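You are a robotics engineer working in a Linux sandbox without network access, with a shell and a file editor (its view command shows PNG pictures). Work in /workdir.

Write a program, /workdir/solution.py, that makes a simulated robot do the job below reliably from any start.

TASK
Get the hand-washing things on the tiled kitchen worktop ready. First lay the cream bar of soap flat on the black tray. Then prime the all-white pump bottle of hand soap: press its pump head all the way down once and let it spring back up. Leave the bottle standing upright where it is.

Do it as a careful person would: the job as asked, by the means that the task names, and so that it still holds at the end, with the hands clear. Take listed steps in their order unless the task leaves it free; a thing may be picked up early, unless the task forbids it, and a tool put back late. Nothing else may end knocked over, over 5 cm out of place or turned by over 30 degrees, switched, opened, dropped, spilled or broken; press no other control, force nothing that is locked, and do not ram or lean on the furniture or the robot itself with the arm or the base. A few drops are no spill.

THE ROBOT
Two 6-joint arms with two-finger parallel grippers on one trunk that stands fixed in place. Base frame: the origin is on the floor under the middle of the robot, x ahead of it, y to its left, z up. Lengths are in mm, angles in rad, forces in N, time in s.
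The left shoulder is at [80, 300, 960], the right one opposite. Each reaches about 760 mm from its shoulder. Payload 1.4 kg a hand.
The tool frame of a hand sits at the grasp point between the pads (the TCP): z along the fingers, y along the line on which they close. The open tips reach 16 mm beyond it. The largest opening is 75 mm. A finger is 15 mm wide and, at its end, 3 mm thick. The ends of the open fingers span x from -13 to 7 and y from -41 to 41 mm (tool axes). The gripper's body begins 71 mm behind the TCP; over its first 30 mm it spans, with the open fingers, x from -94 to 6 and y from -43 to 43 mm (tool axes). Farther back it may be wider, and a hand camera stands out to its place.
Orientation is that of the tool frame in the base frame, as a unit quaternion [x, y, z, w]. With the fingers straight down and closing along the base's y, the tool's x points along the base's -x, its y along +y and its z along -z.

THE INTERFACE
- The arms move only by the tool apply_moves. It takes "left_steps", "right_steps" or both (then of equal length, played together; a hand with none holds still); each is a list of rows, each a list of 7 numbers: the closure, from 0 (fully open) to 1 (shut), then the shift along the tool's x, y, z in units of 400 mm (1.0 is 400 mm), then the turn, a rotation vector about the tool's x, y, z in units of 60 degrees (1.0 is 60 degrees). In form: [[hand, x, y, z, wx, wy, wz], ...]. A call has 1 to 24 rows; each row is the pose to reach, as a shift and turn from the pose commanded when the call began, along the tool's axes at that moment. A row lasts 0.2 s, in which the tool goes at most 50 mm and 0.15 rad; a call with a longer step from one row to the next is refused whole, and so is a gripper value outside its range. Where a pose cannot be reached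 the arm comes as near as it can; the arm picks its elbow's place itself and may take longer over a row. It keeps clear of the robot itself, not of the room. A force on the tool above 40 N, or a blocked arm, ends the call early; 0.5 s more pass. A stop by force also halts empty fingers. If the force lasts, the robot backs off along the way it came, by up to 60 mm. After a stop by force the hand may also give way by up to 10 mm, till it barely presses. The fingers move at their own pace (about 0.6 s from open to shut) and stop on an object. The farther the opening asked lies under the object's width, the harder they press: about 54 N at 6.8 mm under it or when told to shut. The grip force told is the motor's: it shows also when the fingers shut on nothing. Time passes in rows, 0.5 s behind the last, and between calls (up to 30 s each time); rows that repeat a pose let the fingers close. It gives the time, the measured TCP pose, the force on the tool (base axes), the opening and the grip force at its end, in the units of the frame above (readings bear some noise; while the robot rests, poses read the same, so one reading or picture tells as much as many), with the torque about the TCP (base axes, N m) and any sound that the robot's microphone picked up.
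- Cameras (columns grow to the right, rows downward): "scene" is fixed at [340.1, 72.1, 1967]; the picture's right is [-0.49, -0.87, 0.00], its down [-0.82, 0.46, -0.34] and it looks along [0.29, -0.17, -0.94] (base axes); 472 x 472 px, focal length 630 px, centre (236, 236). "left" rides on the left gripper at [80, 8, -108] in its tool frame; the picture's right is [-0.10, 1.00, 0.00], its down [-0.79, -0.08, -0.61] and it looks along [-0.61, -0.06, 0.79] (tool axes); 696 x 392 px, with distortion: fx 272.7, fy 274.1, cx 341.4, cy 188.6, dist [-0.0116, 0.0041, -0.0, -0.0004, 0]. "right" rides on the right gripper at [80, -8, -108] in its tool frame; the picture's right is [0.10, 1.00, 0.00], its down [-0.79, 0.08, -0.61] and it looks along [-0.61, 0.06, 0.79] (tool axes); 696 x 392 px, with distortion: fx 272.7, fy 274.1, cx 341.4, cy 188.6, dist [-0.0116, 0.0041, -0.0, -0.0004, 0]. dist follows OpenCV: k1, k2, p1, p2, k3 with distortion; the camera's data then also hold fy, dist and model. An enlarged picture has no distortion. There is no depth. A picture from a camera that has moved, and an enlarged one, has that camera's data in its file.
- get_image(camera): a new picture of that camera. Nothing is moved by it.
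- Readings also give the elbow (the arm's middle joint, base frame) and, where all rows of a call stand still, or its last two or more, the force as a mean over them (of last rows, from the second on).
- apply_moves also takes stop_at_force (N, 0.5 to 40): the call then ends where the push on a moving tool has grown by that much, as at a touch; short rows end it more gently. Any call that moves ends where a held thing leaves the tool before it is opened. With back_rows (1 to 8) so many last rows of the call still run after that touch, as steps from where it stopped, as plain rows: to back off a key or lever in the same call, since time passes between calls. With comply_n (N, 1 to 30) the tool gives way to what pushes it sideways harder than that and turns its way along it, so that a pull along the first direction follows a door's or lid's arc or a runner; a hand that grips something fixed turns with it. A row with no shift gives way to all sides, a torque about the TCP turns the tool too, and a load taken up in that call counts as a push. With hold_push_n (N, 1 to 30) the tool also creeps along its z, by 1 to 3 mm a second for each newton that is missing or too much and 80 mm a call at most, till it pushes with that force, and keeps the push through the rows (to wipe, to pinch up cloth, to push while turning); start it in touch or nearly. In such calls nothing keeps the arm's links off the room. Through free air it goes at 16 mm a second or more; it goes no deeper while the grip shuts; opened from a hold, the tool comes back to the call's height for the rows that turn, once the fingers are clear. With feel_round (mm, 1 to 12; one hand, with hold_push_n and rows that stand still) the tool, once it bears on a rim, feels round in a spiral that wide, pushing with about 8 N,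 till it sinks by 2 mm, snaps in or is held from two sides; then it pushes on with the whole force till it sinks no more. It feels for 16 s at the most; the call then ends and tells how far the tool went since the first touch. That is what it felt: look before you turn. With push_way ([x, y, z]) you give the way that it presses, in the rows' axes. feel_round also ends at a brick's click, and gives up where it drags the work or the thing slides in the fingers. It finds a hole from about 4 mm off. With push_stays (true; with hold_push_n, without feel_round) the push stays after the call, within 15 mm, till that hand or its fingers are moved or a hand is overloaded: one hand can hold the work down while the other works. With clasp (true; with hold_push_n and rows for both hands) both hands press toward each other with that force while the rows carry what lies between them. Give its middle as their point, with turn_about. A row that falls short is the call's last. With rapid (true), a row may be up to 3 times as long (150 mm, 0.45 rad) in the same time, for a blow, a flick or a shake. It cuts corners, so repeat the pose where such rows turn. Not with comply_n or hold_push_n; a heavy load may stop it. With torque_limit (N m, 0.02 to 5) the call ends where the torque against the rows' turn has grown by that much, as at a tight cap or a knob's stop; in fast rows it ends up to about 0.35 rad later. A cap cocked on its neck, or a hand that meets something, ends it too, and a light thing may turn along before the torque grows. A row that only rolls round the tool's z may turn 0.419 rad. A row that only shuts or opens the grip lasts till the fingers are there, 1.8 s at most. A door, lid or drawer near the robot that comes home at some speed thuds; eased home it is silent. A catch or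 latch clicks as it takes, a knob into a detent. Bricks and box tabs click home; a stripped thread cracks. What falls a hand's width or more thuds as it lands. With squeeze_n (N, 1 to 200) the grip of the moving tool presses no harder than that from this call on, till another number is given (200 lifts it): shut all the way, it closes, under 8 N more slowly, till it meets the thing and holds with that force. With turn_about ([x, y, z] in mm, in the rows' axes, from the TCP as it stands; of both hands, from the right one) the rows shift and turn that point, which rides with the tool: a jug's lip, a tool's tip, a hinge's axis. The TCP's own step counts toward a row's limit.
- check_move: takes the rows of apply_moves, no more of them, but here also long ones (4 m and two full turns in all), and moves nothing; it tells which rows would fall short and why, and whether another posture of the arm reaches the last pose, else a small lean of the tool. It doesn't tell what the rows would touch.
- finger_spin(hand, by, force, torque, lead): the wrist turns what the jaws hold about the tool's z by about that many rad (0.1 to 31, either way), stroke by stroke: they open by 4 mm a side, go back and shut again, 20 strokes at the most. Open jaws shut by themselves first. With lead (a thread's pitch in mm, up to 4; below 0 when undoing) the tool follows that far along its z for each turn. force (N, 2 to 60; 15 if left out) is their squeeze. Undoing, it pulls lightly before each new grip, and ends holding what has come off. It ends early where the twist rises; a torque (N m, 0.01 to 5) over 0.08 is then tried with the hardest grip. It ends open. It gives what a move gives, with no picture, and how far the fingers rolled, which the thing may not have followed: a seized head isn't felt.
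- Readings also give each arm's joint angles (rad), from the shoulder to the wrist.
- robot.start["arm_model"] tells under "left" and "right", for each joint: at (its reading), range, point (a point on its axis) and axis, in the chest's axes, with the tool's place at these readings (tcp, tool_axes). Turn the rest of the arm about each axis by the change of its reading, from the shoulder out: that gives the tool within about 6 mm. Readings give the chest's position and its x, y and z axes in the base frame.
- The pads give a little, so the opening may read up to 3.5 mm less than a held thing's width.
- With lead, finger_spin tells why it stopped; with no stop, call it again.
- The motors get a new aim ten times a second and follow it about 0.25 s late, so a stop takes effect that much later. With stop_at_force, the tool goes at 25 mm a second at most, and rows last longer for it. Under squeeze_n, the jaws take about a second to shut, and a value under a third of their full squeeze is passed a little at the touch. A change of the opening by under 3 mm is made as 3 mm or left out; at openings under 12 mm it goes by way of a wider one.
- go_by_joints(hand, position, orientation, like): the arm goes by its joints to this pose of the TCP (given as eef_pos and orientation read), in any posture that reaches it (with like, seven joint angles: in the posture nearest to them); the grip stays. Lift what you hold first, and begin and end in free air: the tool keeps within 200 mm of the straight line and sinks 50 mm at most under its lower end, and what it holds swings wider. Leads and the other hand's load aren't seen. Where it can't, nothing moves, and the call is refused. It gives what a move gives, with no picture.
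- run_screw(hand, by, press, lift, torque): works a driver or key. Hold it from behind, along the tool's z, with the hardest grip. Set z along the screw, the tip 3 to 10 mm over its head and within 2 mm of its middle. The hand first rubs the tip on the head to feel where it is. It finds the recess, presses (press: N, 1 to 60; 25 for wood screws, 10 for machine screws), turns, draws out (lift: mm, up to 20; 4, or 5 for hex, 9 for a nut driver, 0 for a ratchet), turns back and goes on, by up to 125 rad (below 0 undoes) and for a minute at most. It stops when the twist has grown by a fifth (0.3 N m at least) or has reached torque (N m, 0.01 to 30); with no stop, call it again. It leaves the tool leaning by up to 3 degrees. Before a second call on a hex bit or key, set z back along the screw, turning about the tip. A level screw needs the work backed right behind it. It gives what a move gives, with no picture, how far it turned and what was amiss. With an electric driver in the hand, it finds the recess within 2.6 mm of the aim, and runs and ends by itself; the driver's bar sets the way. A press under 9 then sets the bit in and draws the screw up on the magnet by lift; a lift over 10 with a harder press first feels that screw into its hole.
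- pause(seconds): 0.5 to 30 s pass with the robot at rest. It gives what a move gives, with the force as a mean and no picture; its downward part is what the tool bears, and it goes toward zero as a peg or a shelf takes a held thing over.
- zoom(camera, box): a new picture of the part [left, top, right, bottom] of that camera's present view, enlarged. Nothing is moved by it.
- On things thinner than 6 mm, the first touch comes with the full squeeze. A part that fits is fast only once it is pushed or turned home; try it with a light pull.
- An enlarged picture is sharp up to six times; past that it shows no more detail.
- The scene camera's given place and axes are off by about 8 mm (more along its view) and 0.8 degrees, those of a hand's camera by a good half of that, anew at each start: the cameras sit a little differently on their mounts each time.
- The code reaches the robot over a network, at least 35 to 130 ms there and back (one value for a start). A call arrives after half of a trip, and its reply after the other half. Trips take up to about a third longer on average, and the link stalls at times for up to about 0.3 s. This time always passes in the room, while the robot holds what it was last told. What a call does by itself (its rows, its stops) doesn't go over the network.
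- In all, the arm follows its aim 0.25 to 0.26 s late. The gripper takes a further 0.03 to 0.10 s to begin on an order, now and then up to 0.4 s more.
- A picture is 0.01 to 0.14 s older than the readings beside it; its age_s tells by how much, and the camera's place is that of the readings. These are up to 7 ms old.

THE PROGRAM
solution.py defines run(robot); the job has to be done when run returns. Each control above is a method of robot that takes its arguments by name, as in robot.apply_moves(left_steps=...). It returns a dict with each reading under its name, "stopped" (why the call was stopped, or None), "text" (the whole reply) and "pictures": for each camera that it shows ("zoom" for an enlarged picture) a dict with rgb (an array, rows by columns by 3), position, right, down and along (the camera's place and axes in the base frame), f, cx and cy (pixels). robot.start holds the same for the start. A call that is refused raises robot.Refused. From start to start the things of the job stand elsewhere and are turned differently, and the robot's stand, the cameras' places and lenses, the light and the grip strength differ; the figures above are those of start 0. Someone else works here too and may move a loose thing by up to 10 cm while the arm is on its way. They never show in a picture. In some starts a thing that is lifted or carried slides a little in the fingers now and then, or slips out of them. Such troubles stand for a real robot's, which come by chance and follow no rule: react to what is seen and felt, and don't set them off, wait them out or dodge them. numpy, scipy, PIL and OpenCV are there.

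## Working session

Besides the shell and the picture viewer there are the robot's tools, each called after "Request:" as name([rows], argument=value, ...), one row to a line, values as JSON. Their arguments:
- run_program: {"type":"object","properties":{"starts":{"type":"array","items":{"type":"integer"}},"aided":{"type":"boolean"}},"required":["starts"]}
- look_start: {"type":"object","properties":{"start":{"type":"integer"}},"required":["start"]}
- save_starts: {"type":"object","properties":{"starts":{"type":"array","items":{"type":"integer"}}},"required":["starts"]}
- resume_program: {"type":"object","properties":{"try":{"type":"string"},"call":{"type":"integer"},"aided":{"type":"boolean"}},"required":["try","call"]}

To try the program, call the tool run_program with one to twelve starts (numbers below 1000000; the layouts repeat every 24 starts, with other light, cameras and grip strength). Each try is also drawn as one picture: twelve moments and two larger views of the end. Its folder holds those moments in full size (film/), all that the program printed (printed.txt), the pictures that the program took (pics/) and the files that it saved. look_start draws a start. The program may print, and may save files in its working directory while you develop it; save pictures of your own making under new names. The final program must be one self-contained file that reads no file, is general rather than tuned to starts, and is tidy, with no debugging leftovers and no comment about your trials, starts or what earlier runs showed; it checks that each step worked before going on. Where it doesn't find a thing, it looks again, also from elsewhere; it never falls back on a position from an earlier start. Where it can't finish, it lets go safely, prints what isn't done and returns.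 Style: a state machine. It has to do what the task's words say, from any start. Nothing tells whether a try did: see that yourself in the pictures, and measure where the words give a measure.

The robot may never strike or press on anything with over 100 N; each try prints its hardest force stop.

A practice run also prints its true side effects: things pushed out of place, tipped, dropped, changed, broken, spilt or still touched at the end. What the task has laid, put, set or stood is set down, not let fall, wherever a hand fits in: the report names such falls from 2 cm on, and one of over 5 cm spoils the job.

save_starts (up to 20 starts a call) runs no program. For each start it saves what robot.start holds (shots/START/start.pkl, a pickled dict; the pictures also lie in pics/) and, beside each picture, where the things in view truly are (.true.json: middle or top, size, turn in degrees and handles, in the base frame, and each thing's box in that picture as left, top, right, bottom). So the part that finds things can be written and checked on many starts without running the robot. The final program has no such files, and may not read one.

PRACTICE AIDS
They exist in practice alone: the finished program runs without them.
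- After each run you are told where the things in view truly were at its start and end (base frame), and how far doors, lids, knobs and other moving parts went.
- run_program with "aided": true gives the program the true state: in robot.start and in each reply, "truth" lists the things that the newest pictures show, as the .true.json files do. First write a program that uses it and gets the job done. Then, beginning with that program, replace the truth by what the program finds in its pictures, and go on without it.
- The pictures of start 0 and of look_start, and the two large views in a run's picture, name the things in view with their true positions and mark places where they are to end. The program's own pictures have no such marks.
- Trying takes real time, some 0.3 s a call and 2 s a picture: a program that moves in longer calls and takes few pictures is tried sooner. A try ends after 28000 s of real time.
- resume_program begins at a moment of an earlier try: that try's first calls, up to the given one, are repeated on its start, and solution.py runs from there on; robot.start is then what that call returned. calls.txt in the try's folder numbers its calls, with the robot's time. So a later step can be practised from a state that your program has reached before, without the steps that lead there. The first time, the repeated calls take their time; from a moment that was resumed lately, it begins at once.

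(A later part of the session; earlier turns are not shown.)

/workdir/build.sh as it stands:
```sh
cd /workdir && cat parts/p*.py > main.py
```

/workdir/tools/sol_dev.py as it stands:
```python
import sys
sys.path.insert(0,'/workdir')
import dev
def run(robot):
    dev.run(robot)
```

```bash
cd /workdir && cat parts/p5*.py
```

```text
# ---------------------------------------------------------------- keeping clear

def both(a, b):
    """Signed distance from a solid bounded by two distances that stand square to each other."""
    return np.hypot(np.maximum(a, 0), np.maximum(b, 0)) + np.minimum(np.maximum(a, b), 0)


@dataclass
class Layout:
    """Where the things are, each as (x, y, yaw), and the height of what the soap lies on."""
    tray: np.ndarray
    bottle: np.ndarray
    soap: np.ndarray = None
    soap_base: float = TOP

    def off_tray(self, points):
        return outside(local(self.tray, points), TRAY_HALF, TRAY_CORNER)

    def off_bottle(self, points):
        return outside(local(self.bottle, points), BOTTLE_HALF, 7)

    def gap(self, points, touching=()):
        """How far these points are from all things but those named, less a margin for each."""
        z = points[..., 2]
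        tray, axis = self.off_tray(points), np.linalg.norm(points[..., :2] - self.bottle[:2], axis=-1)
        gaps = {'top': both(FRONT - 20 - points[..., 0], z - TOP) - 1,
                'floor': both(tray, z - TRAY_FLOOR) - 1,
                'rim': both(np.abs(tray + 3) - 3, z - TRAY_RIM) - 2,
                'bottle': both(self.off_bottle(points), z - TRAY_FLOOR - BOTTLE_HEIGHT - 10) - 10,
                'pump': both(axis - SPOUT - 4, np.abs(z - HEAD + 15) - 15) - 8}
        if self.soap is not None:
            gaps['soap'] = both(outside(local(self.soap, points), SOAP_HALF - 9, 1),
                                np.abs(z - self.soap_base - SOAP_HEIGHT / 2) - 3) - 9 - 4
        return np.min([gap for name, gap in gaps.items() if name not in touching], 0)

    def clearance(self, arm, poses, balls, touching=()):
        """The least gap of the hand and the forearm in each of these poses."""
        p, R, joints, _ = arm.kinematics.chain(arm.joints(poses))
        shares = np.linspace(0.4, 1, 4)[:, None]
        forearm = joints[..., 2:3, :] * (1 - shares) + joints[..., 3:4, :] * shares
        centres = np.concatenate([p[..., None, :] + balls[:, :3] @ transposed(R), forearm], -2) + arm.base_offset()
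        return (self.gap(centres, touching) - np.r_[balls[:, 3], np.full(4, FOREARM_RADIUS)]).min(-1)


def soap_outline(places):
    corners = outline(SOAP_HALF, SOAP_CORNER, steps=3)
    return placed(np.asarray(places)[..., None, :], np.r_[corners, (corners[2::3] + np.roll(corners[::3], -1, 0)) / 2])


def strain(arm, poses):
    """A cost for poses near the end of the arm's reach; infinite beyond it."""
    slack = arm.kinematics.slack(arm.joints(poses))
    return np.where(slack > 0.04, 14 * np.maximum(0.24 - slack, 0), np.inf)


def cheapest(costs, further, batch=100):
    """The index and total of the least cost, with further(indices) added to it; or (None, inf)."""
    order = np.argsort(costs)[:np.isfinite(costs).sum()]
    best, least = None, np.inf
    for first in range(0, len(order), batch):
        indices = order[first:first + batch]
        if costs[indices[0]] >= least:
            break
        totals = costs[indices] + further(indices)
        if totals.min() < least:
            best, least = indices[totals.argmin()], totals.min()
    return best, least


def crowding(clearance, wanted):
    return np.where(clearance >= 0, 3 * np.maximum(1 - clearance / wanted, 0), np.inf)


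LOW_THINGS = ['top', 'floor', 'rim', 'soap']
SWINGS = np.radians([0, -4, 4])
DISTANCES = np.arange(780, 399, -20)


def withdrawn(arm, poses, distance, swing=0.0):
    """The poses drawn in toward the shoulder to at most this distance, and swung round it."""
    bearing = arm.kinematics.bearing(poses) + swing
    points = np.minimum(arm.kinematics.distance(poses), distance)[..., None] * level(bearing)
    return poses_at(points + arm.kinematics.base * [1, 1, 0] + poses[..., :3] * UP,
                    poses[..., 3] + swing, poses[..., 4], poses[..., 5])


def way_out(arm, layout, poses, balls):
    """The gap to the bottle in the best lane by which the hand can be drawn in from each of these poses."""
    lanes = withdrawn(arm, poses[:, None, None], DISTANCES, SWINGS[:, None])
    return layout.clearance(arm, lanes, balls, LOW_THINGS).min(-1).max(-1)


def find_route(arm, layout, goal, hold=None):
    """Poses that lead the hand to the goal round the bottle; with the soap, low and over the worktop."""
    start, balls = arm.pose(), hand_balls(arm.opening) if hold is None else hold.balls(arm.opening)
    distance, rise, first, last = combinations(DISTANCES, [0] if hold else [0, 25, 60, 120], SWINGS, SWINGS)
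    legs = [withdrawn(arm, raised(end, rise), limit, swing) for end, limit, swing in
            ((start, np.inf, first), (start, distance, first), (goal, distance, last), (goal, np.inf, last))]
    routes = np.stack(np.broadcast_arrays(start, *legs, goal), 1)
    least_gap = min(layout.clearance(arm, np.array([start, goal]), balls, LOW_THINGS).min(), 0) - 1

    def further(k):
        poses = np.array([line(route, 14) for route in routes[k]])
        apart = np.min([np.linalg.norm(poses[..., :3] - end[:3], axis=-1) for end in (start, goal)], 0)
        beside = layout.clearance(arm, poses, balls, LOW_THINGS)
        gaps = beside if hold else layout.clearance(arm, poses, balls)
        costs = np.maximum(np.minimum(0.5 * apart, 15 if hold else 30) - gaps, 0).max(1)
        if hold:
            costs += np.clip(np.minimum(FRONT - poses[..., 0], layout.off_tray(poses) + 10), 0, 30).max(1)
        stretched = (arm.kinematics.slack(arm.joints(poses)) < 0) & (apart > 20)
        return np.where((beside < least_gap).any(1), np.inf, costs + 30 * stretched.any(1))

    best, _ = cheapest(np.linalg.norm(np.diff(routes[..., :3], axis=1), axis=-1).sum(1) / 100, further, 40)
    if best is None:
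        raise Trouble(f'there is no way for the {arm.hand} arm')
    return routes[best, 1:]


# ---------------------------------------------------------------- planning the moves

def plan_lookouts(arm):
    """Poses before the worktop's edge from which the hand's camera looks over it."""
    base = arm.kinematics.base
    bearings = np.sign(base[1]) * np.radians([5, -20, -45])
    return poses_at(np.r_[base[:2], TOP + 130] + [[390], [400], [440]] * level(bearings), bearings, 20 * DEG)


def plan_survey(arm, layout, tiles):
    """Poses well clear of everything from which the hand's camera sees many tiles, the best first."""
    bearing, distance, tilt = combinations(np.arange(-45, 46, 5) * DEG, np.arange(500, 621, 20), np.radians([25, 35]))
    tips = arm.kinematics.base * [1, 1, 0] + distance[:, None] * level(bearing) + (TOP + 75) * UP
    poses = poses_at(tips, bearing, tilt)
    poses = poses[(strain(arm, poses) == 0) & (layout.clearance(arm, poses, hand_balls(OPENING)) > 45)]
    points = tiles.points[::12, ::12].reshape(-1, 3)
    points = points[tiles.room(points) > 15]
    counts = []
    for p, R in zip(*tool_frame(poses)):
        view = arm.first_view.moved(p + R @ arm.camera_place, R @ arm.first_view.R)
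        counts.append(tiles.in_sight(view, points).sum())
    return poses[np.argsort(counts)[::-1]]


@dataclass
class Hold:
    """How the soap is held: the fingers' tilt, and their tips' place along it and above its underside."""
    tilt: float
    along: float
    cost: float
    height: float = 5.0

    def poses(self, places, base, skew=0.0, lean=0.0):
        """The poses that hold the soap at these places; their yaw points away from the arm."""
        tips = placed(places, np.array([self.along, 0, self.height])) + np.multiply.outer(base, UP)
        return poses_at(tips, places[..., 2] + skew, self.tilt + lean)

    def balls(self, opening):
        """The hand with the soap in it."""
        soap = np.transpose(combinations([-25, 0, 25], [-12, 12], [12])) - [self.along, 0, self.height]
        return np.r_[hand_balls(opening), np.c_[soap @ attitude(0, self.tilt) + TIP, np.full(6, 13)]]


HOLDS = [Hold(36 * DEG, -3, 0), Hold(28 * DEG, -3, 0), Hold(42 * DEG, -4, 0.5), Hold(20 * DEG, -2, 1),
         Hold(46 * DEG, -8, 2), Hold(48 * DEG, -14, 4), Hold(49 * DEG, -19, 7)]


def drawn_back(poses, distance):
    """The poses drawn back along the fingers."""
    back = -distance * tool_frame(poses)[1][..., 2]
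    return poses + np.concatenate([back, 0 * back], -1)


def plan_grasp(arm, layout, hold):
    """The pose in which this arm takes the soap with this hold, and its cost."""
    bearing = arm.kinematics.bearing(layout.soap)
    skew, rise = combinations(np.radians([0, -6, 6, -12, 12]), [0, 3, 6, 10, 14])
    place = np.r_[layout.soap[:2], bearing + half_turns(layout.soap[2] - bearing)]
    poses = hold.poses(np.tile(place, (len(skew), 1)), layout.soap_base + rise, skew)
    balls = hand_balls(OPENING)

    def further(k):
        gaps = [layout.clearance(arm, drawn_back(poses[k], back), balls, ['soap']) for back in (0, 20, 50)]
        lane = way_out(arm, layout, raised(poses[k], 30), hold.balls(OPENING))
        return crowding(np.min(gaps, 0), 1) + crowding(lane, 8)

    costs = hold.cost + (skew / (7 * DEG)) ** 2 + rise + strain(arm, poses)
    on_rim = np.ptp(np.sign(layout.off_tray(soap_outline(place)) + 3)) > 0
    best, cost = cheapest(np.where(on_rim | (rise <= 3), costs, np.inf), further)
    return (None if best is None else poses[best]), cost


def plan_put(arm, layout, hold, places, base, costs):
    """The best of these places to lay the held soap down at: the pose, the place and the cost."""
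    options = [(0, 0), (0, 3), (4, 0), (4, 4), (7, 5), (9, 9)]
    lean, rise = np.repeat(options, len(places), 0).T
    places, costs = np.tile(places, (len(options), 1)), np.tile(costs, len(options))
    poses = hold.poses(places, base + rise, lean=lean * DEG)
    opening = 2 * SOAP_HALF[1] + LEEWAY - 1

    def further(k):
        gaps = [layout.clearance(arm, moved, hand_balls(opening), ['soap', 'floor'])
                for moved in (poses[k], raised(poses[k], 30), drawn_back(poses[k], 50))]
        costs = crowding(np.min(gaps, 0), 3)
        free = np.isfinite(costs)
        costs[free] += crowding(way_out(arm, layout, raised(poses[k][free], 30), hold.balls(opening)), 8)
        return costs

    best, cost = cheapest(costs + 0.7 * lean + 0.5 * rise + strain(arm, raised(poses, 10)), further)
    return (None, None, cost) if best is None else (poses[best], places[best], cost)


def places_before(arm, points, turns):
    """Soap places at these points, turned by each of these angles from the arm's bearing."""
    yaws = arm.kinematics.bearing(points)[:, None] + turns
    return np.c_[np.repeat(points[:, :2], len(turns), 0), yaws.ravel()]


def plan_put_on_tray(arm, layout, hold):
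    points = placed(layout.tray, np.transpose(combinations(np.arange(-117, 118, 6), np.arange(-66, 67, 4), [0])))
    places = places_before(arm, points[arm.kinematics.distance(points) < 750], np.arange(-40, 41, 10) * DEG)
    edges = soap_outline(places)
    inside = -layout.off_tray(edges).max(-1, initial=-np.inf) - TRAY_WALL
    apart = layout.off_bottle(edges).min(-1, initial=np.inf)
    costs = np.maximum(20 - inside, 0) ** 2 / 25 + np.maximum(40 - apart, 0) ** 2 / 130
    costs += np.linalg.norm(places[:, :2] - layout.soap[:2], axis=1) / 200
    usable = (inside > 2) & (apart > 6)
    return plan_put(arm, layout, hold, places[usable], TRAY_FLOOR, costs[usable])


class Handiness:
    """Judges how well the soap lies for being taken: in mm beyond an easy reach, so less is better."""
    TURNS = np.arange(0, 91, 5) * DEG

    def __init__(self, arms, layout, tiles):
        self.arms, self.layout, self.tiles = arms, layout, tiles
        tray_costs = [min(hold.cost + plan_put_on_tray(arm, layout, hold)[2] for hold in HOLDS[2::2]) for arm in arms]
        if not np.isfinite(min(tray_costs)):
            raise Trouble('no place on the tray is within reach')
        self.placers = [arm for arm, cost in zip(arms, tray_costs) if cost <= min(tray_costs) + 6]
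        kinematics, distances = arms[0].kinematics, np.arange(350, 760, 2.0)
        turns, distance = np.meshgrid(self.TURNS, distances, indexing='ij')
        places = np.dstack([kinematics.base[0] + distance, kinematics.base[1] + 0 * distance, turns])
        slack = kinematics.slack(kinematics.inverse(*tool_frame(HOLDS[4].poses(places, TOP))))
        self.reach = np.where(slack > 0.1, distance, distances[0]).max(1)

    def overreach(self, arm, places):
        """A bad turn counts no more than the one push that mends it, and less while the soap is far off."""
        beyond = arm.kinematics.distance(places) - self.reach[0]
        turned = np.abs(half_turns(places[..., 2] - arm.kinematics.bearing(places)))
        lost = self.reach[0] - np.interp(turned, self.TURNS, self.reach)
        far = np.maximum(beyond, 0)
        return np.minimum(beyond + lost, far + 25 + lost / 10) * (far == 0) + (far > 0) * (
            far + np.minimum(lost, 25 + lost / 10) * np.maximum(1 - far / 70, 0.3))

    def room(self, places):
        """How far the soap lies from the tray and from the ends of the tiles."""
        edges = soap_outline(places)
        return np.minimum(self.tiles.room(edges), self.layout.off_tray(edges)).min(-1)

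    def __call__(self, places, arms):
        costs = [np.maximum(self.overreach(arm, places), -35) + 12 * (arm not in self.placers) for arm in arms]
        beside_tray = self.layout.off_tray(soap_outline(places)).min(-1)
        return np.min(costs, 0) + np.maximum(25 - beside_tray, 0)


def plan_put_on_tiles(arm, layout, hold, handiness):
    """A place on the tiles from which an arm that reaches the tray can take the soap."""
    points = np.transpose(combinations(np.arange(FRONT + 30, 700, 10), np.arange(-330, 330, 10), [0]))
    places = places_before(arm, points, np.arange(-60, 61, 10) * DEG)
    room = handiness.room(places)
    places, room = places[room > 8], room[room > 8]
    costs = (handiness(places, handiness.placers) + 35) / 5 + np.maximum(25 - room, 0) / 5
    return plan_put(arm, layout, hold, places, TOP, costs + np.linalg.norm(places[:, :2] - layout.soap[:2], axis=1) / 200)


PUSH_STEP = 3.0
PUSHES = {  # for each opening: tilt, roll and cost; an open hand pushes with its lower finger
    0.0: [(32, 0, 0), (42, 0, 0), (49, 0, 1), (56, 45, 3), (56, -45, 3), (62, 65, 5), (62, -65, 5)],
    OPENING: [(72, 90, 8), (72, -90, 8), (82, 90, 11), (82, -90, 11)]}


def footprint(poses, opening):
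    """The fingers as discs at the soap's height: centres and radii."""
    p, R = tool_frame(poses)
    balls = hand_balls(opening)[np.r_[0:6, 8, len(FINGER_BALLS) + np.r_[0:6, 8]]]
    centres = p[..., None, :] + balls[:, :3] @ transposed(R)
    over = np.maximum(np.abs(centres[..., 2] - TOP - SOAP_HEIGHT / 2) - 3, 0)
    square = (balls[:, 3] + 9) ** 2 - over ** 2
    return centres[..., :2], np.where(square > 0, np.sqrt(np.abs(square)) - 9, -1000)


def slide(soap, centres, radii, ways, friction, steps):
    """The soap's places, step by step, while discs push it slowly along these ways."""
    gyration = 26.0
    places, n = np.tile(soap, (len(ways), 1)), np.arange(len(ways))
    course = []
    for step in range(1, steps + 1):
        uv = local(places[:, None], centres + step * PUSH_STEP * ways[:, None])
        depths = radii - outside(uv, SOAP_HALF, SOAP_CORNER)
        deepest = depths.argmax(1)
        uv, depth = uv[n, deepest], np.maximum(depths[n, deepest], 0)
        core = np.clip(uv, SOAP_CORNER - SOAP_HALF, SOAP_HALF - SOAP_CORNER)
        normal = (core - uv) / (np.linalg.norm(core - uv, axis=1, keepdims=True) + 1e-9)
        tangent = normal[:, ::-1] * [-1, 1]
        lever = (core - SOAP_CORNER * normal)[:, ::-1] * [-1, 1] / gyration
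        way = local(places * [0, 0, 1], ways)
        stuck = way - lever * ((lever * way).sum(1) / (1 + (lever ** 2).sum(1)))[:, None]
        slant = (stuck * tangent).sum(1) / np.maximum((stuck * normal).sum(1), 1e-6)
        force = normal + np.clip(slant, -friction, friction)[:, None] * tangent
        twist = (lever * force).sum(1)
        amount = depth / np.maximum(1 + twist * (lever * normal).sum(1), 0.3)
        places = places + amount[:, None] * np.c_[local(places * [0, 0, -1], force), twist / gyration]
        course.append(places)
    return np.stack(course, 1)


def push_starts(arm, soap, opening):
    """Poses from which the fingers can push the soap: the poses, the ways they push and their costs."""
    angle, aside, kind = combinations(np.arange(0, 360, 15) * DEG, np.arange(-42, 43, 6.0), range(len(PUSHES[opening])))
    tilt, roll, costs = (np.array(PUSHES[opening]) * [DEG, DEG, 1])[kind].T
    ways, heading = level(angle), arm.kinematics.bearing(soap)
    across = attitude(heading, tilt, roll)[..., 1]
    tips = np.r_[soap[:2], TOP + 10] + aside[:, None] * level(angle + np.pi / 2)
    poses = poses_at(tips + across * np.sign(across[:, 2:]) * opening / 2, heading, tilt, roll)
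    centres, radii = footprint(poses, opening)
    backs = np.arange(90, -20, -2.0)
    touches = np.array([(outside(local(soap, centres - back * ways[:, None, :2]), SOAP_HALF, SOAP_CORNER)
                         - radii).min(1) < 9 for back in backs])
    poses[:, :3] -= (backs[touches.argmax(0)] + 2)[:, None] * ways
    usable = touches.any(0) & np.isfinite(strain(arm, raised(poses, 15)))
    return poses[usable], ways[usable], costs[usable]


def plan_push(arm, layout, handiness, opening):
    """The push that leaves the soap handiest, whatever the friction: first pose, last pose and cost."""
    steps, soap = 36, layout.soap
    poses, ways, costs = push_starts(arm, soap, opening)
    if not len(poses):
        return None, None, np.inf
    lengths = PUSH_STEP * np.arange(1, steps + 1)
    ends = poses[:, None] + lengths[:, None] * np.c_[ways, 0 * ways][:, None]
    costs = (costs[:, None] + 0.06 * lengths + np.maximum.accumulate(strain(arm, raised(ends, 15)), 1)) / 2
    centres, radii = footprint(poses, opening)
    least_room = min(handiness.room(soap) - 1, 10)
    trials = [(0.2, 3), (0.2, -3), (0.6, 3), (0.6, -3)]
    for friction, miss in trials:
        course = slide(soap, centres + miss * ways[:, None, 1::-1] * [-1, 1], radii, ways[:, :2], friction, steps)
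        cramped = np.maximum.accumulate(np.maximum(least_room - handiness.room(course), 0), 1)
        idle = np.maximum(18 - np.linalg.norm((course - soap) * [1, 1, 40], axis=-1), 0)
        costs = costs + (handiness(course, handiness.arms) + 10 * cramped + 3 * idle) / len(trials)

    def further(k):
        first, last, balls = poses[k // steps], ends.reshape(-1, 6)[k], hand_balls(opening)
        gaps = [layout.clearance(arm, first + (last - first) * share, balls, ['soap'] if share else [])
                for share in (0, 0.25, 0.5, 0.75, 1)]
        costs = crowding(np.min(gaps, 0), 3)
        free = np.isfinite(costs)
        for end in first, last:
            costs[free] += crowding(way_out(arm, layout, raised(end[free], 30), balls), 8)
        return costs

    best, cost = cheapest(costs.ravel(), further)
    return (None, None, cost) if best is None else (poses[best // steps], ends.reshape(-1, 6)[best], cost)


def press_force(arm, q, contact):
    """The force to press with: as much as any pump needs, as far as the soft wrist can give it.

    A wrist that stays 0.45 rad from its aim counts as blocked; it goes near that only where force is scarce.
    """
    per_newton = np.abs(arm.kinematics.give(q, 1.0, contact)[..., 3])
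    return np.minimum(PRESS_FORCE, np.interp(per_newton, [0.016, 0.025], [0.40, 0.44]) / per_newton)


def plan_press(arm, layout, head):
    """The pose with the fingers lying flat across the pump head, and its cost.

    The nearer the wrist is to the pump, the harder the hand can press; so the fingers reach
    well past the head, and come from the side if the arm is long enough for that.
    """
    swing, tilt, beyond = combinations(np.arange(-55, 56, 5), np.arange(88, 97, 2), np.arange(0, 39, 2))
    contact = np.c_[np.full(len(tilt), UNDERSIDE), 0 * tilt, TIP[2] - beyond]
    heading = arm.kinematics.bearing(head) + swing * DEG
    poses = poses_at(head + apply(attitude(heading, tilt * DEG), TIP - contact), heading, tilt * DEG)
    poses = raised(poses, PUMP_RADIUS * np.abs(tilt - 90) * DEG)
    weak = (PRESS_FORCE - press_force(arm, arm.joints(poses), contact)) ** 2 / 7
    costs = weak + (swing / 50) ** 2 + ((tilt - 88) / 6) ** 2 + ((beyond - 30) / 16) ** 2
    costs += strain(arm, raised(poses, 8))
    balls = hand_balls(PRESS_OPENING)

    def further(k):
        stops = raised(poses[k], -PUMP_STROKE), raised(drawn_back(poses[k], 110), 15)
        gaps = [layout.clearance(arm, stop, balls, ['pump']) for stop in stops]
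        return crowding(np.min(gaps, 0), 15) + strain(arm, stops[1])

    best, cost = cheapest(costs, further)
    return (None if best is None else poses[best]), cost
```

```bash
cd /workdir && cat parts/p6*.py
```

```text
# ---------------------------------------------------------------- looking from above

class Overhead:
    """The fixed camera over the worktop."""

    def __init__(self, robot):
        self.robot = robot
        self.correction = np.zeros(3)
        self.given = View(robot.start['pictures']['scene'])

    def corrected(self, picture):
        view = View(picture)
        return view.moved(view.p + self.correction, view.R)

    def whole(self):
        return self.corrected(self.robot.get_image(camera='scene')['pictures']['scene'])

    def around(self, point, reach):
        """An enlarged view of all within this reach of the point."""
        half = reach * self.given.scale(point)
        middle = np.clip(self.given.project(point - self.correction), half, self.given.size - half)
        box = np.r_[middle - half, middle + half].tolist()
        return self.corrected(self.robot.zoom(camera='scene', box=box)['pictures']['zoom'])

    def sweep(self, shift=0.0):
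        """Enlarged views that together cover the worktop before the robot."""
        return [self.around(np.array([x + shift, y + shift, TOP]), 160) for x in (620, 820) for y in (-270, -30, 210)]

    def closer(self, view, point, reach, balls=NO_BALLS):
        """The best view of a point that this view shows: an enlarged one, if it is from this camera."""
        return self.around(point, reach).behind(balls) if np.allclose(view.R, self.given.R) else view

    def find_distance(self):
        """Correct the camera's place along its view by the size at which it sees the tray."""
        place = self.find_tray([self.whole()])
        _, height, _ = fit_tray(self.around(np.r_[place[:2], TOP], 200), place, rise=15)
        self.correction = self.given.R[:, 2] * (height - TOP) / -self.given.R[2, 2]

    def find_tray(self, views):
        for view in views:
            place, _, merit = max((fit_tray(view, guess) for _, guess in tray_places(view)), key=lambda fit: fit[2])
            if merit > 0.4:
                return place
        raise NotInSight('the tray is not in sight')

    def find_bottle(self, views, tray, balls):
        for view in views:
            for _, guess in bottle_places(view, tray)[:3]:
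                place, merit = fit_bottle(self.closer(view, np.r_[guess[:2], TOP + 90], 90, balls), guess)
                if merit > 0.5:
                    return place
        raise NotInSight('no upright bottle is in sight')

    def find_things(self, others=(), balls=NO_BALLS):
        """The tray's and the bottle's places, from above, where these balls hide a part, or in other views."""
        views = [self.whole().behind(balls), *others]
        tray = self.find_tray(views)
        return tray, self.find_bottle(views, tray, balls)

    def confirms(self, layout, balls):
        """Whether the tray and the bottle are still in their places, as far as they can be seen."""
        view = self.around(np.r_[layout.tray[:2], TOP + 40], 190).behind(balls)
        tray, _, merit = fit_tray(view, layout.tray)
        note('watch', tray - layout.tray, merit, share_in_sight(view, TRAY_SHAPE, layout.tray, TOP))
        if merit < 0.4 or shift(tray, layout.tray) > 4:
            return False
        share = share_in_sight(view, BOTTLE_SHAPE, layout.bottle, TRAY_FLOOR)
        bottle, merit = fit_bottle(view, layout.bottle)
        note('     ', bottle - layout.bottle, merit, share)
        return share < 0.25 or merit > 0.4 and shift(bottle, layout.bottle, 0) < 4

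    def find_soap(self, layout, views, guesses=()):
        """The soap's place and the height of what it lies on, or None."""
        def base(place):
            return TRAY_FLOOR if layout.off_tray(place) < 0 else TOP

        bottle = np.array([[*layout.bottle[:2], TRAY_FLOOR + z, 34] for z in range(20, 161, 20)])
        found = [(score, place, view) for view in views for score, place in soap_places(view)
                 if layout.off_bottle(place) > 20]
        found = sorted(found, key=lambda f: -f[0])[:5] + [(0, guess, views[0].behind(bottle)) for guess in guesses]
        fits = [(*fit_soap(view, place, base(place)), view) for _, place, view in found]
        for place, merit, view in sorted(fits, key=lambda fit: -fit[1])[:2]:
            if merit > -0.1:
                view = self.closer(view, np.r_[place[:2], TOP + 12], 80, bottle)
                place, merit = fit_soap(view, place, base(place), shift=3)
                share = share_in_sight(view, SOAP_SHAPE, place, base(place))
                note('found', place, merit, share)
                if merit > 0.05 + 0.3 * (1 - share) and share > 0.4 and layout.off_bottle(place) > 20:
                    return place, base(place)
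        return None


class Pump:
    """The middle of the pump head's top, as the pictures from a hand tell it ever better."""

    def __init__(self, bottle):
        self.head, self.doubt = np.r_[bottle[:2], HEAD], np.diag([5.0, 5.0, 12.0]) ** 2
        self.yaw, self.contact = bottle[2], None

    def direction(self, view):
        seen, merit = fit_pump(view, self.head, self.yaw)
        note('pump', seen - self.head, merit)
        if merit < 0.33:
            raise Trouble('the pump head is not where it was')
        return (seen - view.p) / np.linalg.norm(seen - view.p)

    def sight(self, view):
        """Draw the estimate toward the line of sight; a wide miss puts the earlier sightings in doubt."""
        ray = self.direction(view)
        across = np.eye(3) - np.outer(ray, ray)
        miss = across @ (view.p - self.head)
        doubt = self.doubt + (2 + max(np.linalg.norm(miss) - 4, 0) ** 2) * np.eye(3)
        self.doubt = np.linalg.inv(np.linalg.inv(doubt) + across)
        self.head = self.head + self.doubt @ miss

    def under_fingers(self, arm):
        """Where the head lies under the fingers that rest on it, in the tool frame."""
        p, R = arm.calibration.frame(arm.q)
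        ray = self.direction(arm.picture()) @ R
        self.contact = arm.camera_place + ray * (UNDERSIDE - arm.camera_place[0]) / min(ray[0], -0.1)
        self.head = p + R @ self.contact + UP
        return self.contact


# ---------------------------------------------------------------- the job

MOST_STEPS = 120
MOST_TROUBLES = 12


def note(*a):
    pass


def shift(place, former, radius=100):
    """How far a thing has moved, counting its turn at this radius."""
    return np.linalg.norm(place[:2] - former[:2]) + radius * abs(half_turns(place[2] - former[2]))


class Job:
    """The state machine: each state is a method that gives the next state."""

    def __init__(self, robot):
        self.robot = robot
        self.arms = [Arm(robot, 'left'), Arm(robot, 'right')]
        self.overhead = Overhead(robot)
        self.tiles = self.layout = self.handiness = self.doubted = None
        self.arm = self.hold = self.pump = self.goal = self.trouble = None
        self.side_views = []
        self.soap_laid = self.pressed = self.primed = False

    def run(self):
        state, steps, troubles = self.prepare, 0, 0
        while state is not None:
            steps += 1
            if steps > MOST_STEPS or troubles > MOST_TROUBLES:
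                state = self.give_up
            try:
                state = state()
            except (Trouble, self.robot.Refused) as trouble:
                print(f'{state.__name__}: {trouble}')
                self.trouble, troubles = trouble, troubles + 1
                state = None if state == self.give_up else self.recover
        if not self.soap_laid:
            print('Not done: the soap is not known to lie flat on the tray.')
        if not self.primed:
            print('Not done: the pump is not known to be primed.')

    # States

    def prepare(self):
        """Take both hands out of the overhead camera's view, and size up the cameras."""
        rows = [[0, 0, 0, -rise / 400, 0, 0, 0] for rise in (20, 40, 60, 80)]
        self.robot.apply_moves(left_steps=rows, right_steps=rows)
        for arm in self.arms:
            arm.go_home()
            arm.find_fingers()
        self.overhead.find_distance()
        return self.survey

    def survey(self):
        """Find the tray, the bottle and the soap, and see what is left to do."""
        overhead, former, others, self.side_views = self.overhead, self.layout, self.side_views, []
        layout, found = Layout(*overhead.find_things(others)), None
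        if former and shift(layout.tray, former.tray) < 4:
            found = overhead.find_soap(layout, [overhead.around(np.r_[former.soap[:2], TOP], 130)], [former.soap])
        if found is None:
            views = overhead.sweep()
            self.tiles = Tiles(views)
            found = (overhead.find_soap(layout, views) or overhead.find_soap(layout, overhead.sweep(50))
                     or overhead.find_soap(layout, others))
        if found is None:
            self.soap_laid = False
            raise NotInSight('the soap is not in sight')
        layout.soap, layout.soap_base = found
        self.layout = layout
        self.soap_laid = layout.off_tray(soap_outline(layout.soap)).max() < -TRAY_WALL + 2
        if not all(arm.calibration.frames for arm in self.arms):
            return self.calibrate
        if not self.soap_laid:
            return self.choose
        return None if self.pressed else self.aim

    def search(self):
        """Look over the worktop with the hands' cameras, from before its edge."""
        self.tiles = Tiles(self.overhead.sweep())
        for arm in self.arms:
            self.arm = arm
            for pose in plan_lookouts(arm):
                arm.move(pose)
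                view, located = arm.look(self.tiles)
                self.side_views += [view] * located
            self.retire()
        return self.survey

    def calibrate(self):
        """Before the arms come near anything, find where their hands truly are."""
        for arm in self.arms:
            if arm.calibration.frames:
                continue
            self.arm, poses = arm, plan_survey(arm, self.layout, self.tiles)
            while len(poses) and len(arm.calibration.frames) < 2:
                self.travel(find_route(arm, self.layout, poses[0]))
                located = arm.look(self.tiles)[1]
                poses = poses[np.abs(poses[:, 3] - poses[0, 3]) > (22 if located else 8) * DEG]
            self.retire()
        if not any(arm.calibration.frames for arm in self.arms):
            raise Trouble("the hands' cameras do not know the tiles again")
        self.arms = [arm for arm in self.arms if arm.calibration.frames]
        return self.survey

    def choose(self):
        """Take the soap to the tray if an arm can; else hand it on, or first push it within reach."""
        layout = self.layout
        self.handiness = Handiness(self.arms, layout, self.tiles)
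        grasps = [(cost, pose, arm, hold) for arm in self.arms for hold in HOLDS
                  for pose, cost in [plan_grasp(arm, layout, hold)] if pose is not None]
        plans = [(cost + self.plan_delivery(arm, hold)[2], pose, arm, hold) for cost, pose, arm, hold in grasps]
        cost, *plan = min(plans, key=lambda plan: plan[0], default=[np.inf])
        if np.isfinite(cost):
            self.goal, self.arm, self.hold = plan
            return self.pick
        plans = [(*plan_push(arm, layout, self.handiness, opening), arm, opening)
                 for arm in self.arms for opening in PUSHES]
        first, last, cost, arm, opening = min(plans, key=lambda plan: plan[2])
        if not np.isfinite(cost):
            raise Trouble('the soap is out of reach')
        self.goal, self.arm = (first, last), arm
        arm.grip(1 - opening / OPENING)
        return self.push

    def push(self):
        """Slide the soap over the tiles with the fingertips."""
        arm, (first, last) = self.arm, self.goal
        self.approach(raised(first, 30))
        self.sight_soap()
        arm.move(first, stride=10)
        arm.settle(first)
        arm.move(last, stride=6)
        back = last + (first - last) * min(1, 10 / np.linalg.norm(first - last))
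        arm.move(back, raised(back, 35), stride=12)
        self.retire()
        return self.survey

    def pick(self):
        """Take the soap across its width."""
        arm = self.arm
        arm.grip(0)
        self.approach(drawn_back(self.goal, 50))
        self.sight_soap()
        arm.move(drawn_back(self.goal, 12), self.goal, stride=10)
        arm.settle(self.goal)
        arm.grip(1)
        self.check_hold()
        return self.carry

    def carry(self):
        """Lift the soap just clear of the tray's rim, and bring it over the place for it."""
        arm = self.arm
        lifted = self.lift()
        self.watch()
        self.goal, place, cost = self.plan_delivery(arm, self.hold)
        if not np.isfinite(cost):
            raise Trouble('there is no place for the soap within reach')
        above = np.r_[self.goal[:2], lifted[2], self.goal[3:]]
        self.travel(find_route(arm, self.layout, above, self.hold), stride=15)
        self.layout.soap = place
        arm.look(self.tiles)
        return self.put

    def put(self):
        """Lower the soap until it rests, and let go."""
        arm, near = self.arm, raised(self.goal, 16)
        self.check_hold()
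        arm.move(near, stride=8)
        arm.settle(near)
        self.watch()
        self.check_hold()
        arm.move(raised(self.goal, -13), stride=5)
        note('put', arm.pose() - self.goal)
        arm.let_go()
        arm.move(drawn_back(arm.pose(), 50), stride=10)
        self.retire()
        return self.survey

    def aim(self):
        """Bring the fingers over the pump head, guided by the hand's camera."""
        self.pump = Pump(self.layout.bottle)
        pose, _, arm = min(((*plan_press(arm, self.layout, self.pump.head), arm) for arm in self.arms),
                           key=lambda plan: plan[1])
        if pose is None:
            raise Trouble('the pump is out of reach')
        self.arm, self.goal = arm, pose - np.r_[self.pump.head, 0, 0, 0]
        arm.grip(1 - PRESS_OPENING / OPENING)
        self.approach(self.over_pump(110, 22))
        for back, height in (65, 22), (0, 18):
            arm.move(self.over_pump(back, height), stride=12)
            arm.settle(self.over_pump(back, height), 3)
            self.pump.sight(arm.picture())
        return self.touch

    def touch(self):
        """Rest the fingers lightly on the pump head, and see that they cover it."""
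        arm = self.arm
        for _ in range(3):
            resting = arm.readings(self.over_pump(0, 0))
            arm.move(self.over_pump(0, 6), stride=5)
            arm.follow([resting + arm.kinematics.give(resting, -TOUCH_FORCE)], 8)
            note('touch', arm.pose() - self.over_pump(0, 0), (arm.q[2] - Kinematics.STRAIGHT) / DEG)
            if arm.pose()[2] < self.over_pump(0, -14)[2]:
                raise Trouble('the fingers have missed the pump head')
            wanted = TIP - self.goal[:3] @ tool_frame(self.goal)[1]
            contact = self.pump.under_fingers(arm)
            note('contact', np.round(contact, 1).tolist(), np.round(wanted, 1).tolist())
            if abs(contact[1]) < 3 and wanted[2] - 14 < contact[2] < min(wanted[2] + 8, TIP[2]):
                return self.press
            arm.move(self.over_pump(0, 10), stride=8)
            arm.settle(self.over_pump(0, 10))
        raise Trouble('the fingers do not come to lie on the pump head')

    def press(self):
        """Press the pump home and let it rise again, in one smooth stroke that is never repeated."""
        arm, touch, contact = self.arm, self.arm.pose(), self.pump.contact
        forces = np.interp(range(1, 25), [0, 9, 13, 24], [0, 1, 1, 0])
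        forces = TOUCH_FORCE + forces * (press_force(arm, arm.q, contact) - TOUCH_FORCE)
        sunk = arm.readings(raised(touch, -np.minimum(forces - TOUCH_FORCE, PUMP_STROKE - 1)))
        stopped = arm.send(sunk + arm.kinematics.give(sunk, -forces, contact))
        self.pressed = True
        note('pressed', arm.pose() - touch, forces.max(), stopped)
        if stopped:
            arm.note(self.robot.pause(seconds=1))
        drift = self.pump.under_fingers(arm) - contact
        note('drift', np.round(drift, 1).tolist())
        if abs(arm.pose()[2] - touch[2]) > PUMP_STROKE / 2 or abs(drift[1]) > PUMP_RADIUS:
            raise Trouble('the pump head has not brought the fingers back up')
        self.primed = True
        arm.rise(raised(touch, 22))
        arm.move(raised(drawn_back(touch, 110), 40), stride=15)
        self.retire()
        return self.survey

    def recover(self):
        """Step back and go on carrying if the soap is still held; else take the hand away and look anew."""
        arm = self.arm
        if arm is not None and arm.holds_soap():
            lifted = self.lift()
            back = np.clip(lifted[0] - FRONT - 30, 0, 60)
            arm.move(withdrawn(arm, lifted, arm.kinematics.distance(lifted) - back), stride=12)
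            return self.carry
        self.clear_away()
        return self.search if isinstance(self.trouble, NotInSight) and arm is None else self.survey

    def give_up(self):
        """Set down what is held, and take the hand away."""
        arm = self.arm
        if arm is not None and arm.holds_soap():
            pose = arm.pose()
            arm.move(raised(pose, TOP + self.hold.height - 5 - pose[2]), stride=5)
        self.clear_away()

    # Steps that several states share

    def plan_delivery(self, arm, hold):
        """Where this arm puts the soap: on the tray, or else on the tiles for the other arm."""
        if arm in self.handiness.placers:
            pose, place, cost = plan_put_on_tray(arm, self.layout, hold)
            if pose is not None:
                return pose, place, cost
        pose, place, cost = plan_put_on_tiles(arm, self.layout, hold, self.handiness)
        return pose, place, cost + 100

    def watch(self):
        """Look past the arm whether someone has moved the tray or the bottle."""
        layout, balls = self.layout, self.arm.balls()
        if self.overhead.confirms(layout, balls):
            return
        tray, bottle = self.overhead.find_things(balls=balls)
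        if max(shift(tray, layout.tray), shift(bottle, layout.bottle, 0)) > 4:
            layout.tray, layout.bottle = tray, bottle
            raise Trouble('the tray or the bottle has been moved')

    def travel(self, route, stride=30):
        """Go along the route, and watch before each stretch that leads toward the bottle."""
        arm = self.arm
        poses = line([arm.pose(), *route], 16)
        way = np.cumsum(np.linalg.norm(np.diff([arm.pose(), *poses], axis=0)[:, :3], axis=1))
        gaps = self.layout.clearance(arm, poses, hand_balls(arm.opening), LOW_THINGS)
        risky = (gaps < 100) & (np.diff(gaps, prepend=gaps[0]) < 0)
        first, watched = 0, -np.inf
        for k in np.flatnonzero(risky):
            if way[k] > watched + 80:
                if k > first:
                    arm.move(*poses[first:k], stride=stride)
                self.watch()
                first, watched = k, way[k]
        arm.move(*poses[first:], stride=stride)

    def approach(self, pose):
        self.travel(find_route(self.arm, self.layout, pose))
        self.arm.settle(pose, 3)
        self.watch()

    def lift(self):
        """Raise the held soap just above the tray's rim; gives that pose."""
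        arm = self.arm
        lifted = raised(arm.pose(), TRAY_RIM + self.hold.height + 15 - arm.pose()[2])
        arm.rise(lifted)
        arm.settle(lifted, 4)
        self.check_hold()
        return lifted

    def retire(self):
        arm = self.arm
        arm.move(*([arm.home] if arm.pose()[0] < FRONT - 50 else find_route(arm, self.layout, arm.home)))
        arm.go_home()
        self.arm = None

    def clear_away(self):
        """Free the hand from whatever it grips or lies on, and retire it."""
        arm = self.arm
        if arm is not None:
            arm.note(self.robot.pause(seconds=1))
            arm.let_go()
            arm.rise(raised(arm.pose(), 25))
            self.retire()

    def sight_soap(self):
        """Fix the hand's place by the tiles, and look past the arm whether the soap is still there."""
        layout = self.layout
        self.arm.look(self.tiles)
        view = self.overhead.around(np.r_[layout.soap[:2], TOP + 12], 80).behind(self.arm.balls())
        share = share_in_sight(view, SOAP_SHAPE, layout.soap, layout.soap_base)
        place, merit = fit_soap(view, layout.soap, layout.soap_base, shift=3)
        note('soap', place - layout.soap, merit, share)

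    def over_pump(self, back, height):
        """The pose for pressing, drawn back along the fingers and raised."""
        return raised(drawn_back(self.goal + np.r_[self.pump.head, 0, 0, 0], back), height)

    def check_hold(self):
        if not self.arm.holds_soap():
            raise Trouble(f'the {self.arm.hand} hand does not hold the soap')


def run(robot):
    Job(robot).run()
```

```bash
cd /workdir && cat tools/plantest.py tools/pushtest.py dev.py tools/summ.py tools/ed.py
```

```text
import sys,time,pickle; sys.path[:0]=['/workdir','/workdir/tools']
from main import *; from data import *; from mont import *
np.set_printoptions(precision=0,suppress=True,linewidth=200)
LAY=pickle.load(open('/workdir/tools/layouts.pkl','rb'))
class Rb: pass
D=np.array([1,1,1/DEG]); P6=np.array([1,1,1,1/DEG,1/DEG,1/DEG])
def setup(s):
    d=load(s); r=Rb(); r.start=d['start']; arms=[Arm(r,h) for h in('left','right')]
    tiles=Tiles([View(m) for m in d['maps']]); v=View(d['scene']); tray=fit_tray(v,tray_places(v)[0][1])[0]
    e=np.r_[tray[:2]-LAY[s]['tray'][:2],0]
    class T:
        def room(self,p): return tiles.room(p[...,:2]+e[:2])
    return arms,T(),Layout(LAY[s]['tray'],LAY[s]['bottle'],LAY[s]['soap'])
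if __name__=='__main__':
  for s in map(int,sys.argv[1:]) if sys.argv[1:] else range(24):
    arms,tiles,L=setup(s); t=time.time(); out=f'{s}: '
    for it in range(9):
        try: H=Handiness(arms,L,tiles)
        except Trouble as e: out+=str(e); break
        if it==0: out+='placers '+''.join(a.hand[0] for a in H.placers)+' room %.0f '%H.room(L.soap)
        G=[(c,a,h,p) for a in arms for h in HOLDS for p,c in [plan_grasp(a,L,h)] if p is not None]
        F=sorted([(c+c2,c,a.hand,h,pp,pl) for c,a,h,p in G if a in H.placers for pp,pl,c2 in [plan_put_on_tray(a,L,h)] if pp is not None],key=lambda x:x[0])
        if F:
            c,c1,hand,h,pp,pl=F[0]; out+=f'| {hand[0]} tray {c1:.1f}+{c-c1:.1f} t{h.tilt/DEG:.0f}->{pp[4]/DEG:.0f} z{pp[2]:.0f}'; break
        if G:
            c,a,h,p=min(G,key=lambda x:x[0]); pp,pl,c2=plan_put_on_tiles(a,L,h,H)
            if pp is not None: out+=f'| {a.hand[0]} relay {c:.1f}+{c2:.1f} {pl*D}'; L.soap=pl; continue
        f,l,c,a,op=min([(*plan_push(a,L,H,op),a,op) for a in arms for op in PUSHES],key=lambda x:x[2])
        if f is None: out+='| no push'; break
        n=np.linalg.norm((l-f)[:2]); w=(l-f)[None,:2]/n; ce,ra=footprint(f[None],op); h0=H(L.soap,arms)
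        L.soap=slide(L.soap,ce,ra,w,0.4,int(round(n/PUSH_STEP)))[0,-1]
        out+=f'| {a.hand[0]} push t{f[4]/DEG:.0f} {n:.0f}mm {h0:.0f}->{H(L.soap,arms):.0f} '
    print(out,'%.1fs'%(time.time()-t))
  print(H.reach)
from plantest import *
from multiprocessing import Pool
def episode(a):
    s,seed=a; rng=np.random.default_rng(seed+100*s)
    arms,tiles,L=setup(s); H=Handiness(arms,L,tiles); t=time.time()
    if seed>=10:
        while True:
            p=L.soap+np.r_[rng.uniform(40,100)*level(rng.uniform(0,7))[:2],0]
            if H.room(p)>3 and min(a.kinematics.distance(p) for a in arms)<765: L.soap=p; break
    mu=rng.uniform(0.2,0.9); out=f'{s}/{seed} mu{mu:.1f} '
    def st(): return '('+' '.join('%.0f/%.0f'%(a.kinematics.distance(L.soap),half_turns(L.soap[2]-a.kinematics.bearing(L.soap))/DEG) for a in arms)+')'
    out+=st()
    for it in range(9):
        G=[(c,a.hand[0]) for a in arms for h in HOLDS for p,c in [plan_grasp(a,L,h)] if p is not None]
        if G: out+=' grasp %.1f %s'%min(G); break
        f,l,c,a,op=min([(*plan_push(a,L,H,op),a,op) for a in arms for op in PUSHES],key=lambda x:x[2])
        if f is None: out+='| no push'; break
        n=np.linalg.norm((l-f)[:2]); w=(l-f)[None,:2]/n; ce,ra=footprint(f[None],op)
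        L.soap=slide(L.soap,ce+rng.normal(0,2.5,2),ra,w,mu,int(round(n/PUSH_STEP)))[0,-1]
        out+=f' {a.hand[0]}{f[4]/DEG:.0f}:{n:.0f}'+st()
    return out+' %.0fs'%(time.time()-t)
if __name__=='__main__':
    for o in Pool(2).imap(episode,eval(sys.argv[1])): print(o,flush=True)
"""Development wrapper: runs main.py, logs every call and state to files."""
import sys,pickle,time,traceback
import numpy as np
import main
np.set_printoptions(precision=1,suppress=True,linewidth=220)
LOG=[]; P6=np.array([1,1,1,1/main.DEG,1/main.DEG,1/main.DEG]); D=np.array([1,1,1/main.DEG])
def say(*a):
    with open('trace.txt','a') as f: print(*a,file=f)
class Spy:
    def __init__(s,r): s._r=r; s.start=r.start; s.Refused=r.Refused; s.n=0; s.truth={t['name']:t for t in r.start.get('truth') or []}; s.last=r.start
    def __getattr__(s,k):
        f=getattr(s._r,k)
        def g(**kw):
            r=f(**kw); s.n+=1; s.last=r
            for t in r.get('truth') or []: s.truth[t['name']]=t
            LOG.append(('call',k,kw,r))
            if r.get('stopped'): say('   STOP',s.n,r['stopped'][:110])
            snd=[f'{x}:{r[x]}' for x in r if 'sound' in x or 'hear' in x or 'short' in x]
            if snd: say('   ',s.n,snd)
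            return r
        return g
def wrap(cls,name,after):
    f=getattr(cls,name)
    def g(s,*a,**k):
        r=f(s,*a,**k); after(s,r,*a,**k); return r
    g.__name__=name; setattr(cls,name,g)
def tr(spy,n):
    t=spy.truth.get(n); return None if t is None else np.r_[t['centre'],t.get('yaw',0),t.get('tilt',0)]
def install(spy):
    A=main.Arm; J=main.Job
    f0=A.send
    def send(s,aims,**o):
        q0,a0=s.q.copy(),s.aim.copy(); r=f0(s,aims,**o); LOG.append(('send',s.hand,q0,a0,aims,s.q.copy(),r)); return r
    A.send=send
    f1=A.look
    def look(s,tiles):
        p0=s.pose(); t=time.time(); v,ok=f1(s,tiles); LOG.append(('look',s.hand,s.q.copy(),ok,v.p,v.R,spy.n,s.pose()))
        say('   look',spy.n,s.hand,ok,'pose',s.pose()*P6,'moved',(s.pose()-p0)*P6,'%.1fs'%(time.time()-t)); return v,ok
    A.look=look
    f2=A.picture
    def picture(s):
        v=f2(s); LOG.append(('pic',s.hand,s.q.copy(),v.p,v.R,spy.n,s.pose())); return v
    A.picture=picture
    f3=A.settle
    def settle(s,pose,*a,**k):
        e0=(s.pose()-pose)[:3]; n=spy.n; r=f3(s,pose,*a,**k); say('   settle',spy.n,e0,'->',(s.pose()-pose)*P6,spy.n-n); return r
    A.settle=settle
    wrap(A,'grip',lambda s,r,c,**k: say('   grip',spy.n,s.hand,round(c,2),s.opening))
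    for name in STATES:
        def mk(name):
            f=getattr(J,name)
            def g(s):
                t=time.time(); say('>',name,spy.n,s.arm.hand if s.arm else '',(s.hold if name=='pick' else ''),*([np.reshape(s.goal,(-1,6))*P6] if name in('pick','push','put') else [s.goal*P6] if name=='press' else []))
                if s.layout: LOG.append(('state',name,spy.n,main.copy.deepcopy(s.layout),s.goal))
                try: r=f(s)
                except (main.Trouble,spy.Refused) as e: say('  TROUBLE',e); raise
                if name=='survey':
                    L=s.layout; say('   soap',L.soap*D,'tray',L.tray*D,'bottle',L.bottle*D,'| true',tr(spy,'bar of soap'),tr(spy,'lacquer tray'),tr(spy,'hand soap bottle'),'%.0fs'%(time.time()-t))
                return r
            g.__name__=name; setattr(J,name,g)
        if hasattr(J,name): mk(name)
STATES=['prepare','survey','choose','push','drag','pick','carry','put','press','touch','aim','calibrate','recover','search','give_up']
def run(robot,fn=None):
    spy=Spy(robot); install(spy); LOG.append(('start',robot.start))
    main.say=say
    def note(*a):
        say('   ',spy.n,*[(x*P6 if len(x)==6 else x*D if a[0]!='pump' else x) if isinstance(x,np.ndarray) else round(float(x),2) if isinstance(x,(float,np.floating)) else x for x in a])
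    main.note=note
    try: (fn or main.run)(spy)
    except Exception: say(traceback.format_exc()); print(traceback.format_exc()[-400:])
    finally: pickle.dump(LOG,open('log.pkl','wb'))
"""one line per run: states, troubles, press"""
import sys,glob,re
for d in sorted(sum([glob.glob(f'/workdir/runs/{a}*') for a in sys.argv[1:]],[]),key=lambda d:(d.split('/')[-1][:3],int(d.split('start')[-1]))):
    out=[]
    for l in open(d+'/trace.txt'):
        w=l.split()
        if l.startswith('>') and w[1] in('pick','push','drag','put','search','give_up','aim'): out.append(w[1]+(w[3][0].upper() if len(w)>3 else ''))
        elif 'TROUBLE' in l: out.append('!'+l.strip()[8:58]+'!')
        elif len(w)>1 and w[1]=='contact': out.append('c'+''.join(l.split('contact')[1].split(']')[0].split()[1:]))
        elif len(w)>1 and w[1]=='pressed': out.append('F'+l.split(']')[1][1:20].strip())
        elif len(w)>1 and w[1]=='drift': out.append('d'+''.join(w[3:]))
        elif 'Traceback' in l: out.append('CRASH')
    print(d.split('/')[-1].replace('start',''),' '.join(out)[:420])
def sub(path, old, new):
    path='/workdir/parts/'+{1:'p1_base',2:'p2_vision',3:'p3_tiles',4:'p4_arm',5:'p5_plan',6:'p6_job'}[path]+'.py' if isinstance(path,int) else path
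    s=open(path).read()
    assert s.count(old)==1, (path, s.count(old), old)
    open(path,'w').write(s.replace(old,new))
def cut(path, first, nxt, new):
    """replace from the text `first` up to (not including) `nxt`"""
    path='/workdir/parts/'+{1:'p1_base',2:'p2_vision',3:'p3_tiles',4:'p4_arm',5:'p5_plan',6:'p6_job'}[path]+'.py' if isinstance(path,int) else path
    s=open(path).read()
    assert s.count(first)==1, (path, s.count(first), first)
    a=s.index(first); b=len(s) if nxt is None else s.index(nxt,a+1)
    open(path,'w').write(s[:a]+new+s[b:])
```

```bash
cd /workdir && sh build.sh && cp tools/sol_dev.py solution.py && cd tools && (time python3 plantest.py) 2>&1 | cut -c1-260
```

```text
0: placers r room 83 | l relay 3.4+0.5 [590.  10.  11.]| r tray 0.5+1.7 t42->42 z890 2.5s
1: placers r room 2 | l relay 0.0+0.6 [560.  60.  14.]| r tray 4.0+8.4 t48->52 z890 1.7s
2: placers r room 78 | r tray 9.4+1.2 t49->49 z890 1.1s
3: placers r room 67 | l relay 0.5+0.3 [580.  30.  13.]| r tray 0.5+0.8 t42->42 z890 2.8s
4: placers lr room 42 | r tray 8.3+0.7 t49->49 z890 1.7s
5: placers lr room 5 | l tray 4.0+1.9 t48->48 z890 2.4s
6: placers r room 46 | l push t56 108mm 45->-23 | r tray 5.2+4.6 t48->52 z890 13.7s
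7: placers lr room 42 | l tray 4.0+4.2 t48->52 z890 1.5s
8: placers lr room 4 | l push t72 108mm 70->57 | l push t62 108mm 57->24 | l tray 9.1+1.7 t49->49 z890 10.3s
9: placers r room 56 | r push t72 36mm 110->118 | r push t72 36mm 118->129 | r push t72 3mm 129->129 | r push t72 3mm 129->129 | r push t72 3mm 129->129 | r push t72 3mm 129->129 | r push t72 3mm 129->129 | r push t72 3mm 129->129 | r push t72 3mm 129->129  20
10: placers r room 113 | l push t62 108mm 45->-18 | l relay 0.5+0.2 [580.   0.  -0.]| r tray 0.5+1.8 t42->42 z890 8.0s
11: placers r room 115 | l relay 10.2+0.5 [600.   0.  11.]| r tray 0.5+0.8 t42->42 z890 3.5s
12: placers r room 7 | l push t49 57mm 60->-23 | l relay 0.5+0.4 [550.  90.  37.]| r tray 0.5+1.8 t42->42 z890 8.2s
13: placers lr room 54 | l push t56 75mm 34->-35 | r tray 12.3+14.0 t49->53 z890 11.1s
14: placers lr room 68 | l push t72 48mm 80->75 | l push t72 78mm 75->65 | l push t62 36mm 65->56 | l push t62 30mm 56->56 | l push t72 51mm 56->48 | l push t62 81mm 48->35 | l push t62 93mm 35->-3 | l tray 4.0+0.6 t48->48 z890 36.0s
15: placers r room 24 | l relay 0.5+0.2 [580.  30.  13.]| r tray 4.0+2.4 t48->48 z890 1.6s
16: placers r room 50 | l relay 0.5+0.4 [580.   0.   0.]| r tray 2.0+1.5 t46->46 z890 2.5s
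17: placers r room 35 | l relay 3.1+0.4 [590.  10.  11.]| r tray 4.0+21.9 t48->52 z890 0.8s
18: placers r room 64 | l relay 7.3+0.1 [600. -70. -14.]| r tray 7.0+13.8 t49->53 z890 12.6s
19: placers r room 0 | l relay 5.5+10.8 [580. 130.  42.]| r tray 5.0+2.4 t48->48 z890 1.8s
20: placers lr room 18 | l push t62 108mm 45->-32 | l tray 2.0+0.7 t46->46 z890 8.2s
21: placers r room 67 | l relay 1.2+0.4 [570.  60.  25.]| r tray 4.0+4.4 t48->52 z890 4.8s
22: placers r room 48 | l relay 2.9+0.6 [580.  40.  23.]| r tray 4.0+16.0 t48->55 z895 0.9s
23: placers lr room 64 | l push t49 54mm 42->-35 | l tray 4.0+2.1 t48->48 z890 9.8s
[664. 662. 660. 658. 652. 646. 640. 630. 620. 610. 596. 582. 568. 552. 536. 518. 496. 460. 416.]

real	3m7.198s
user	3m4.112s
sys	0m2.498s
```

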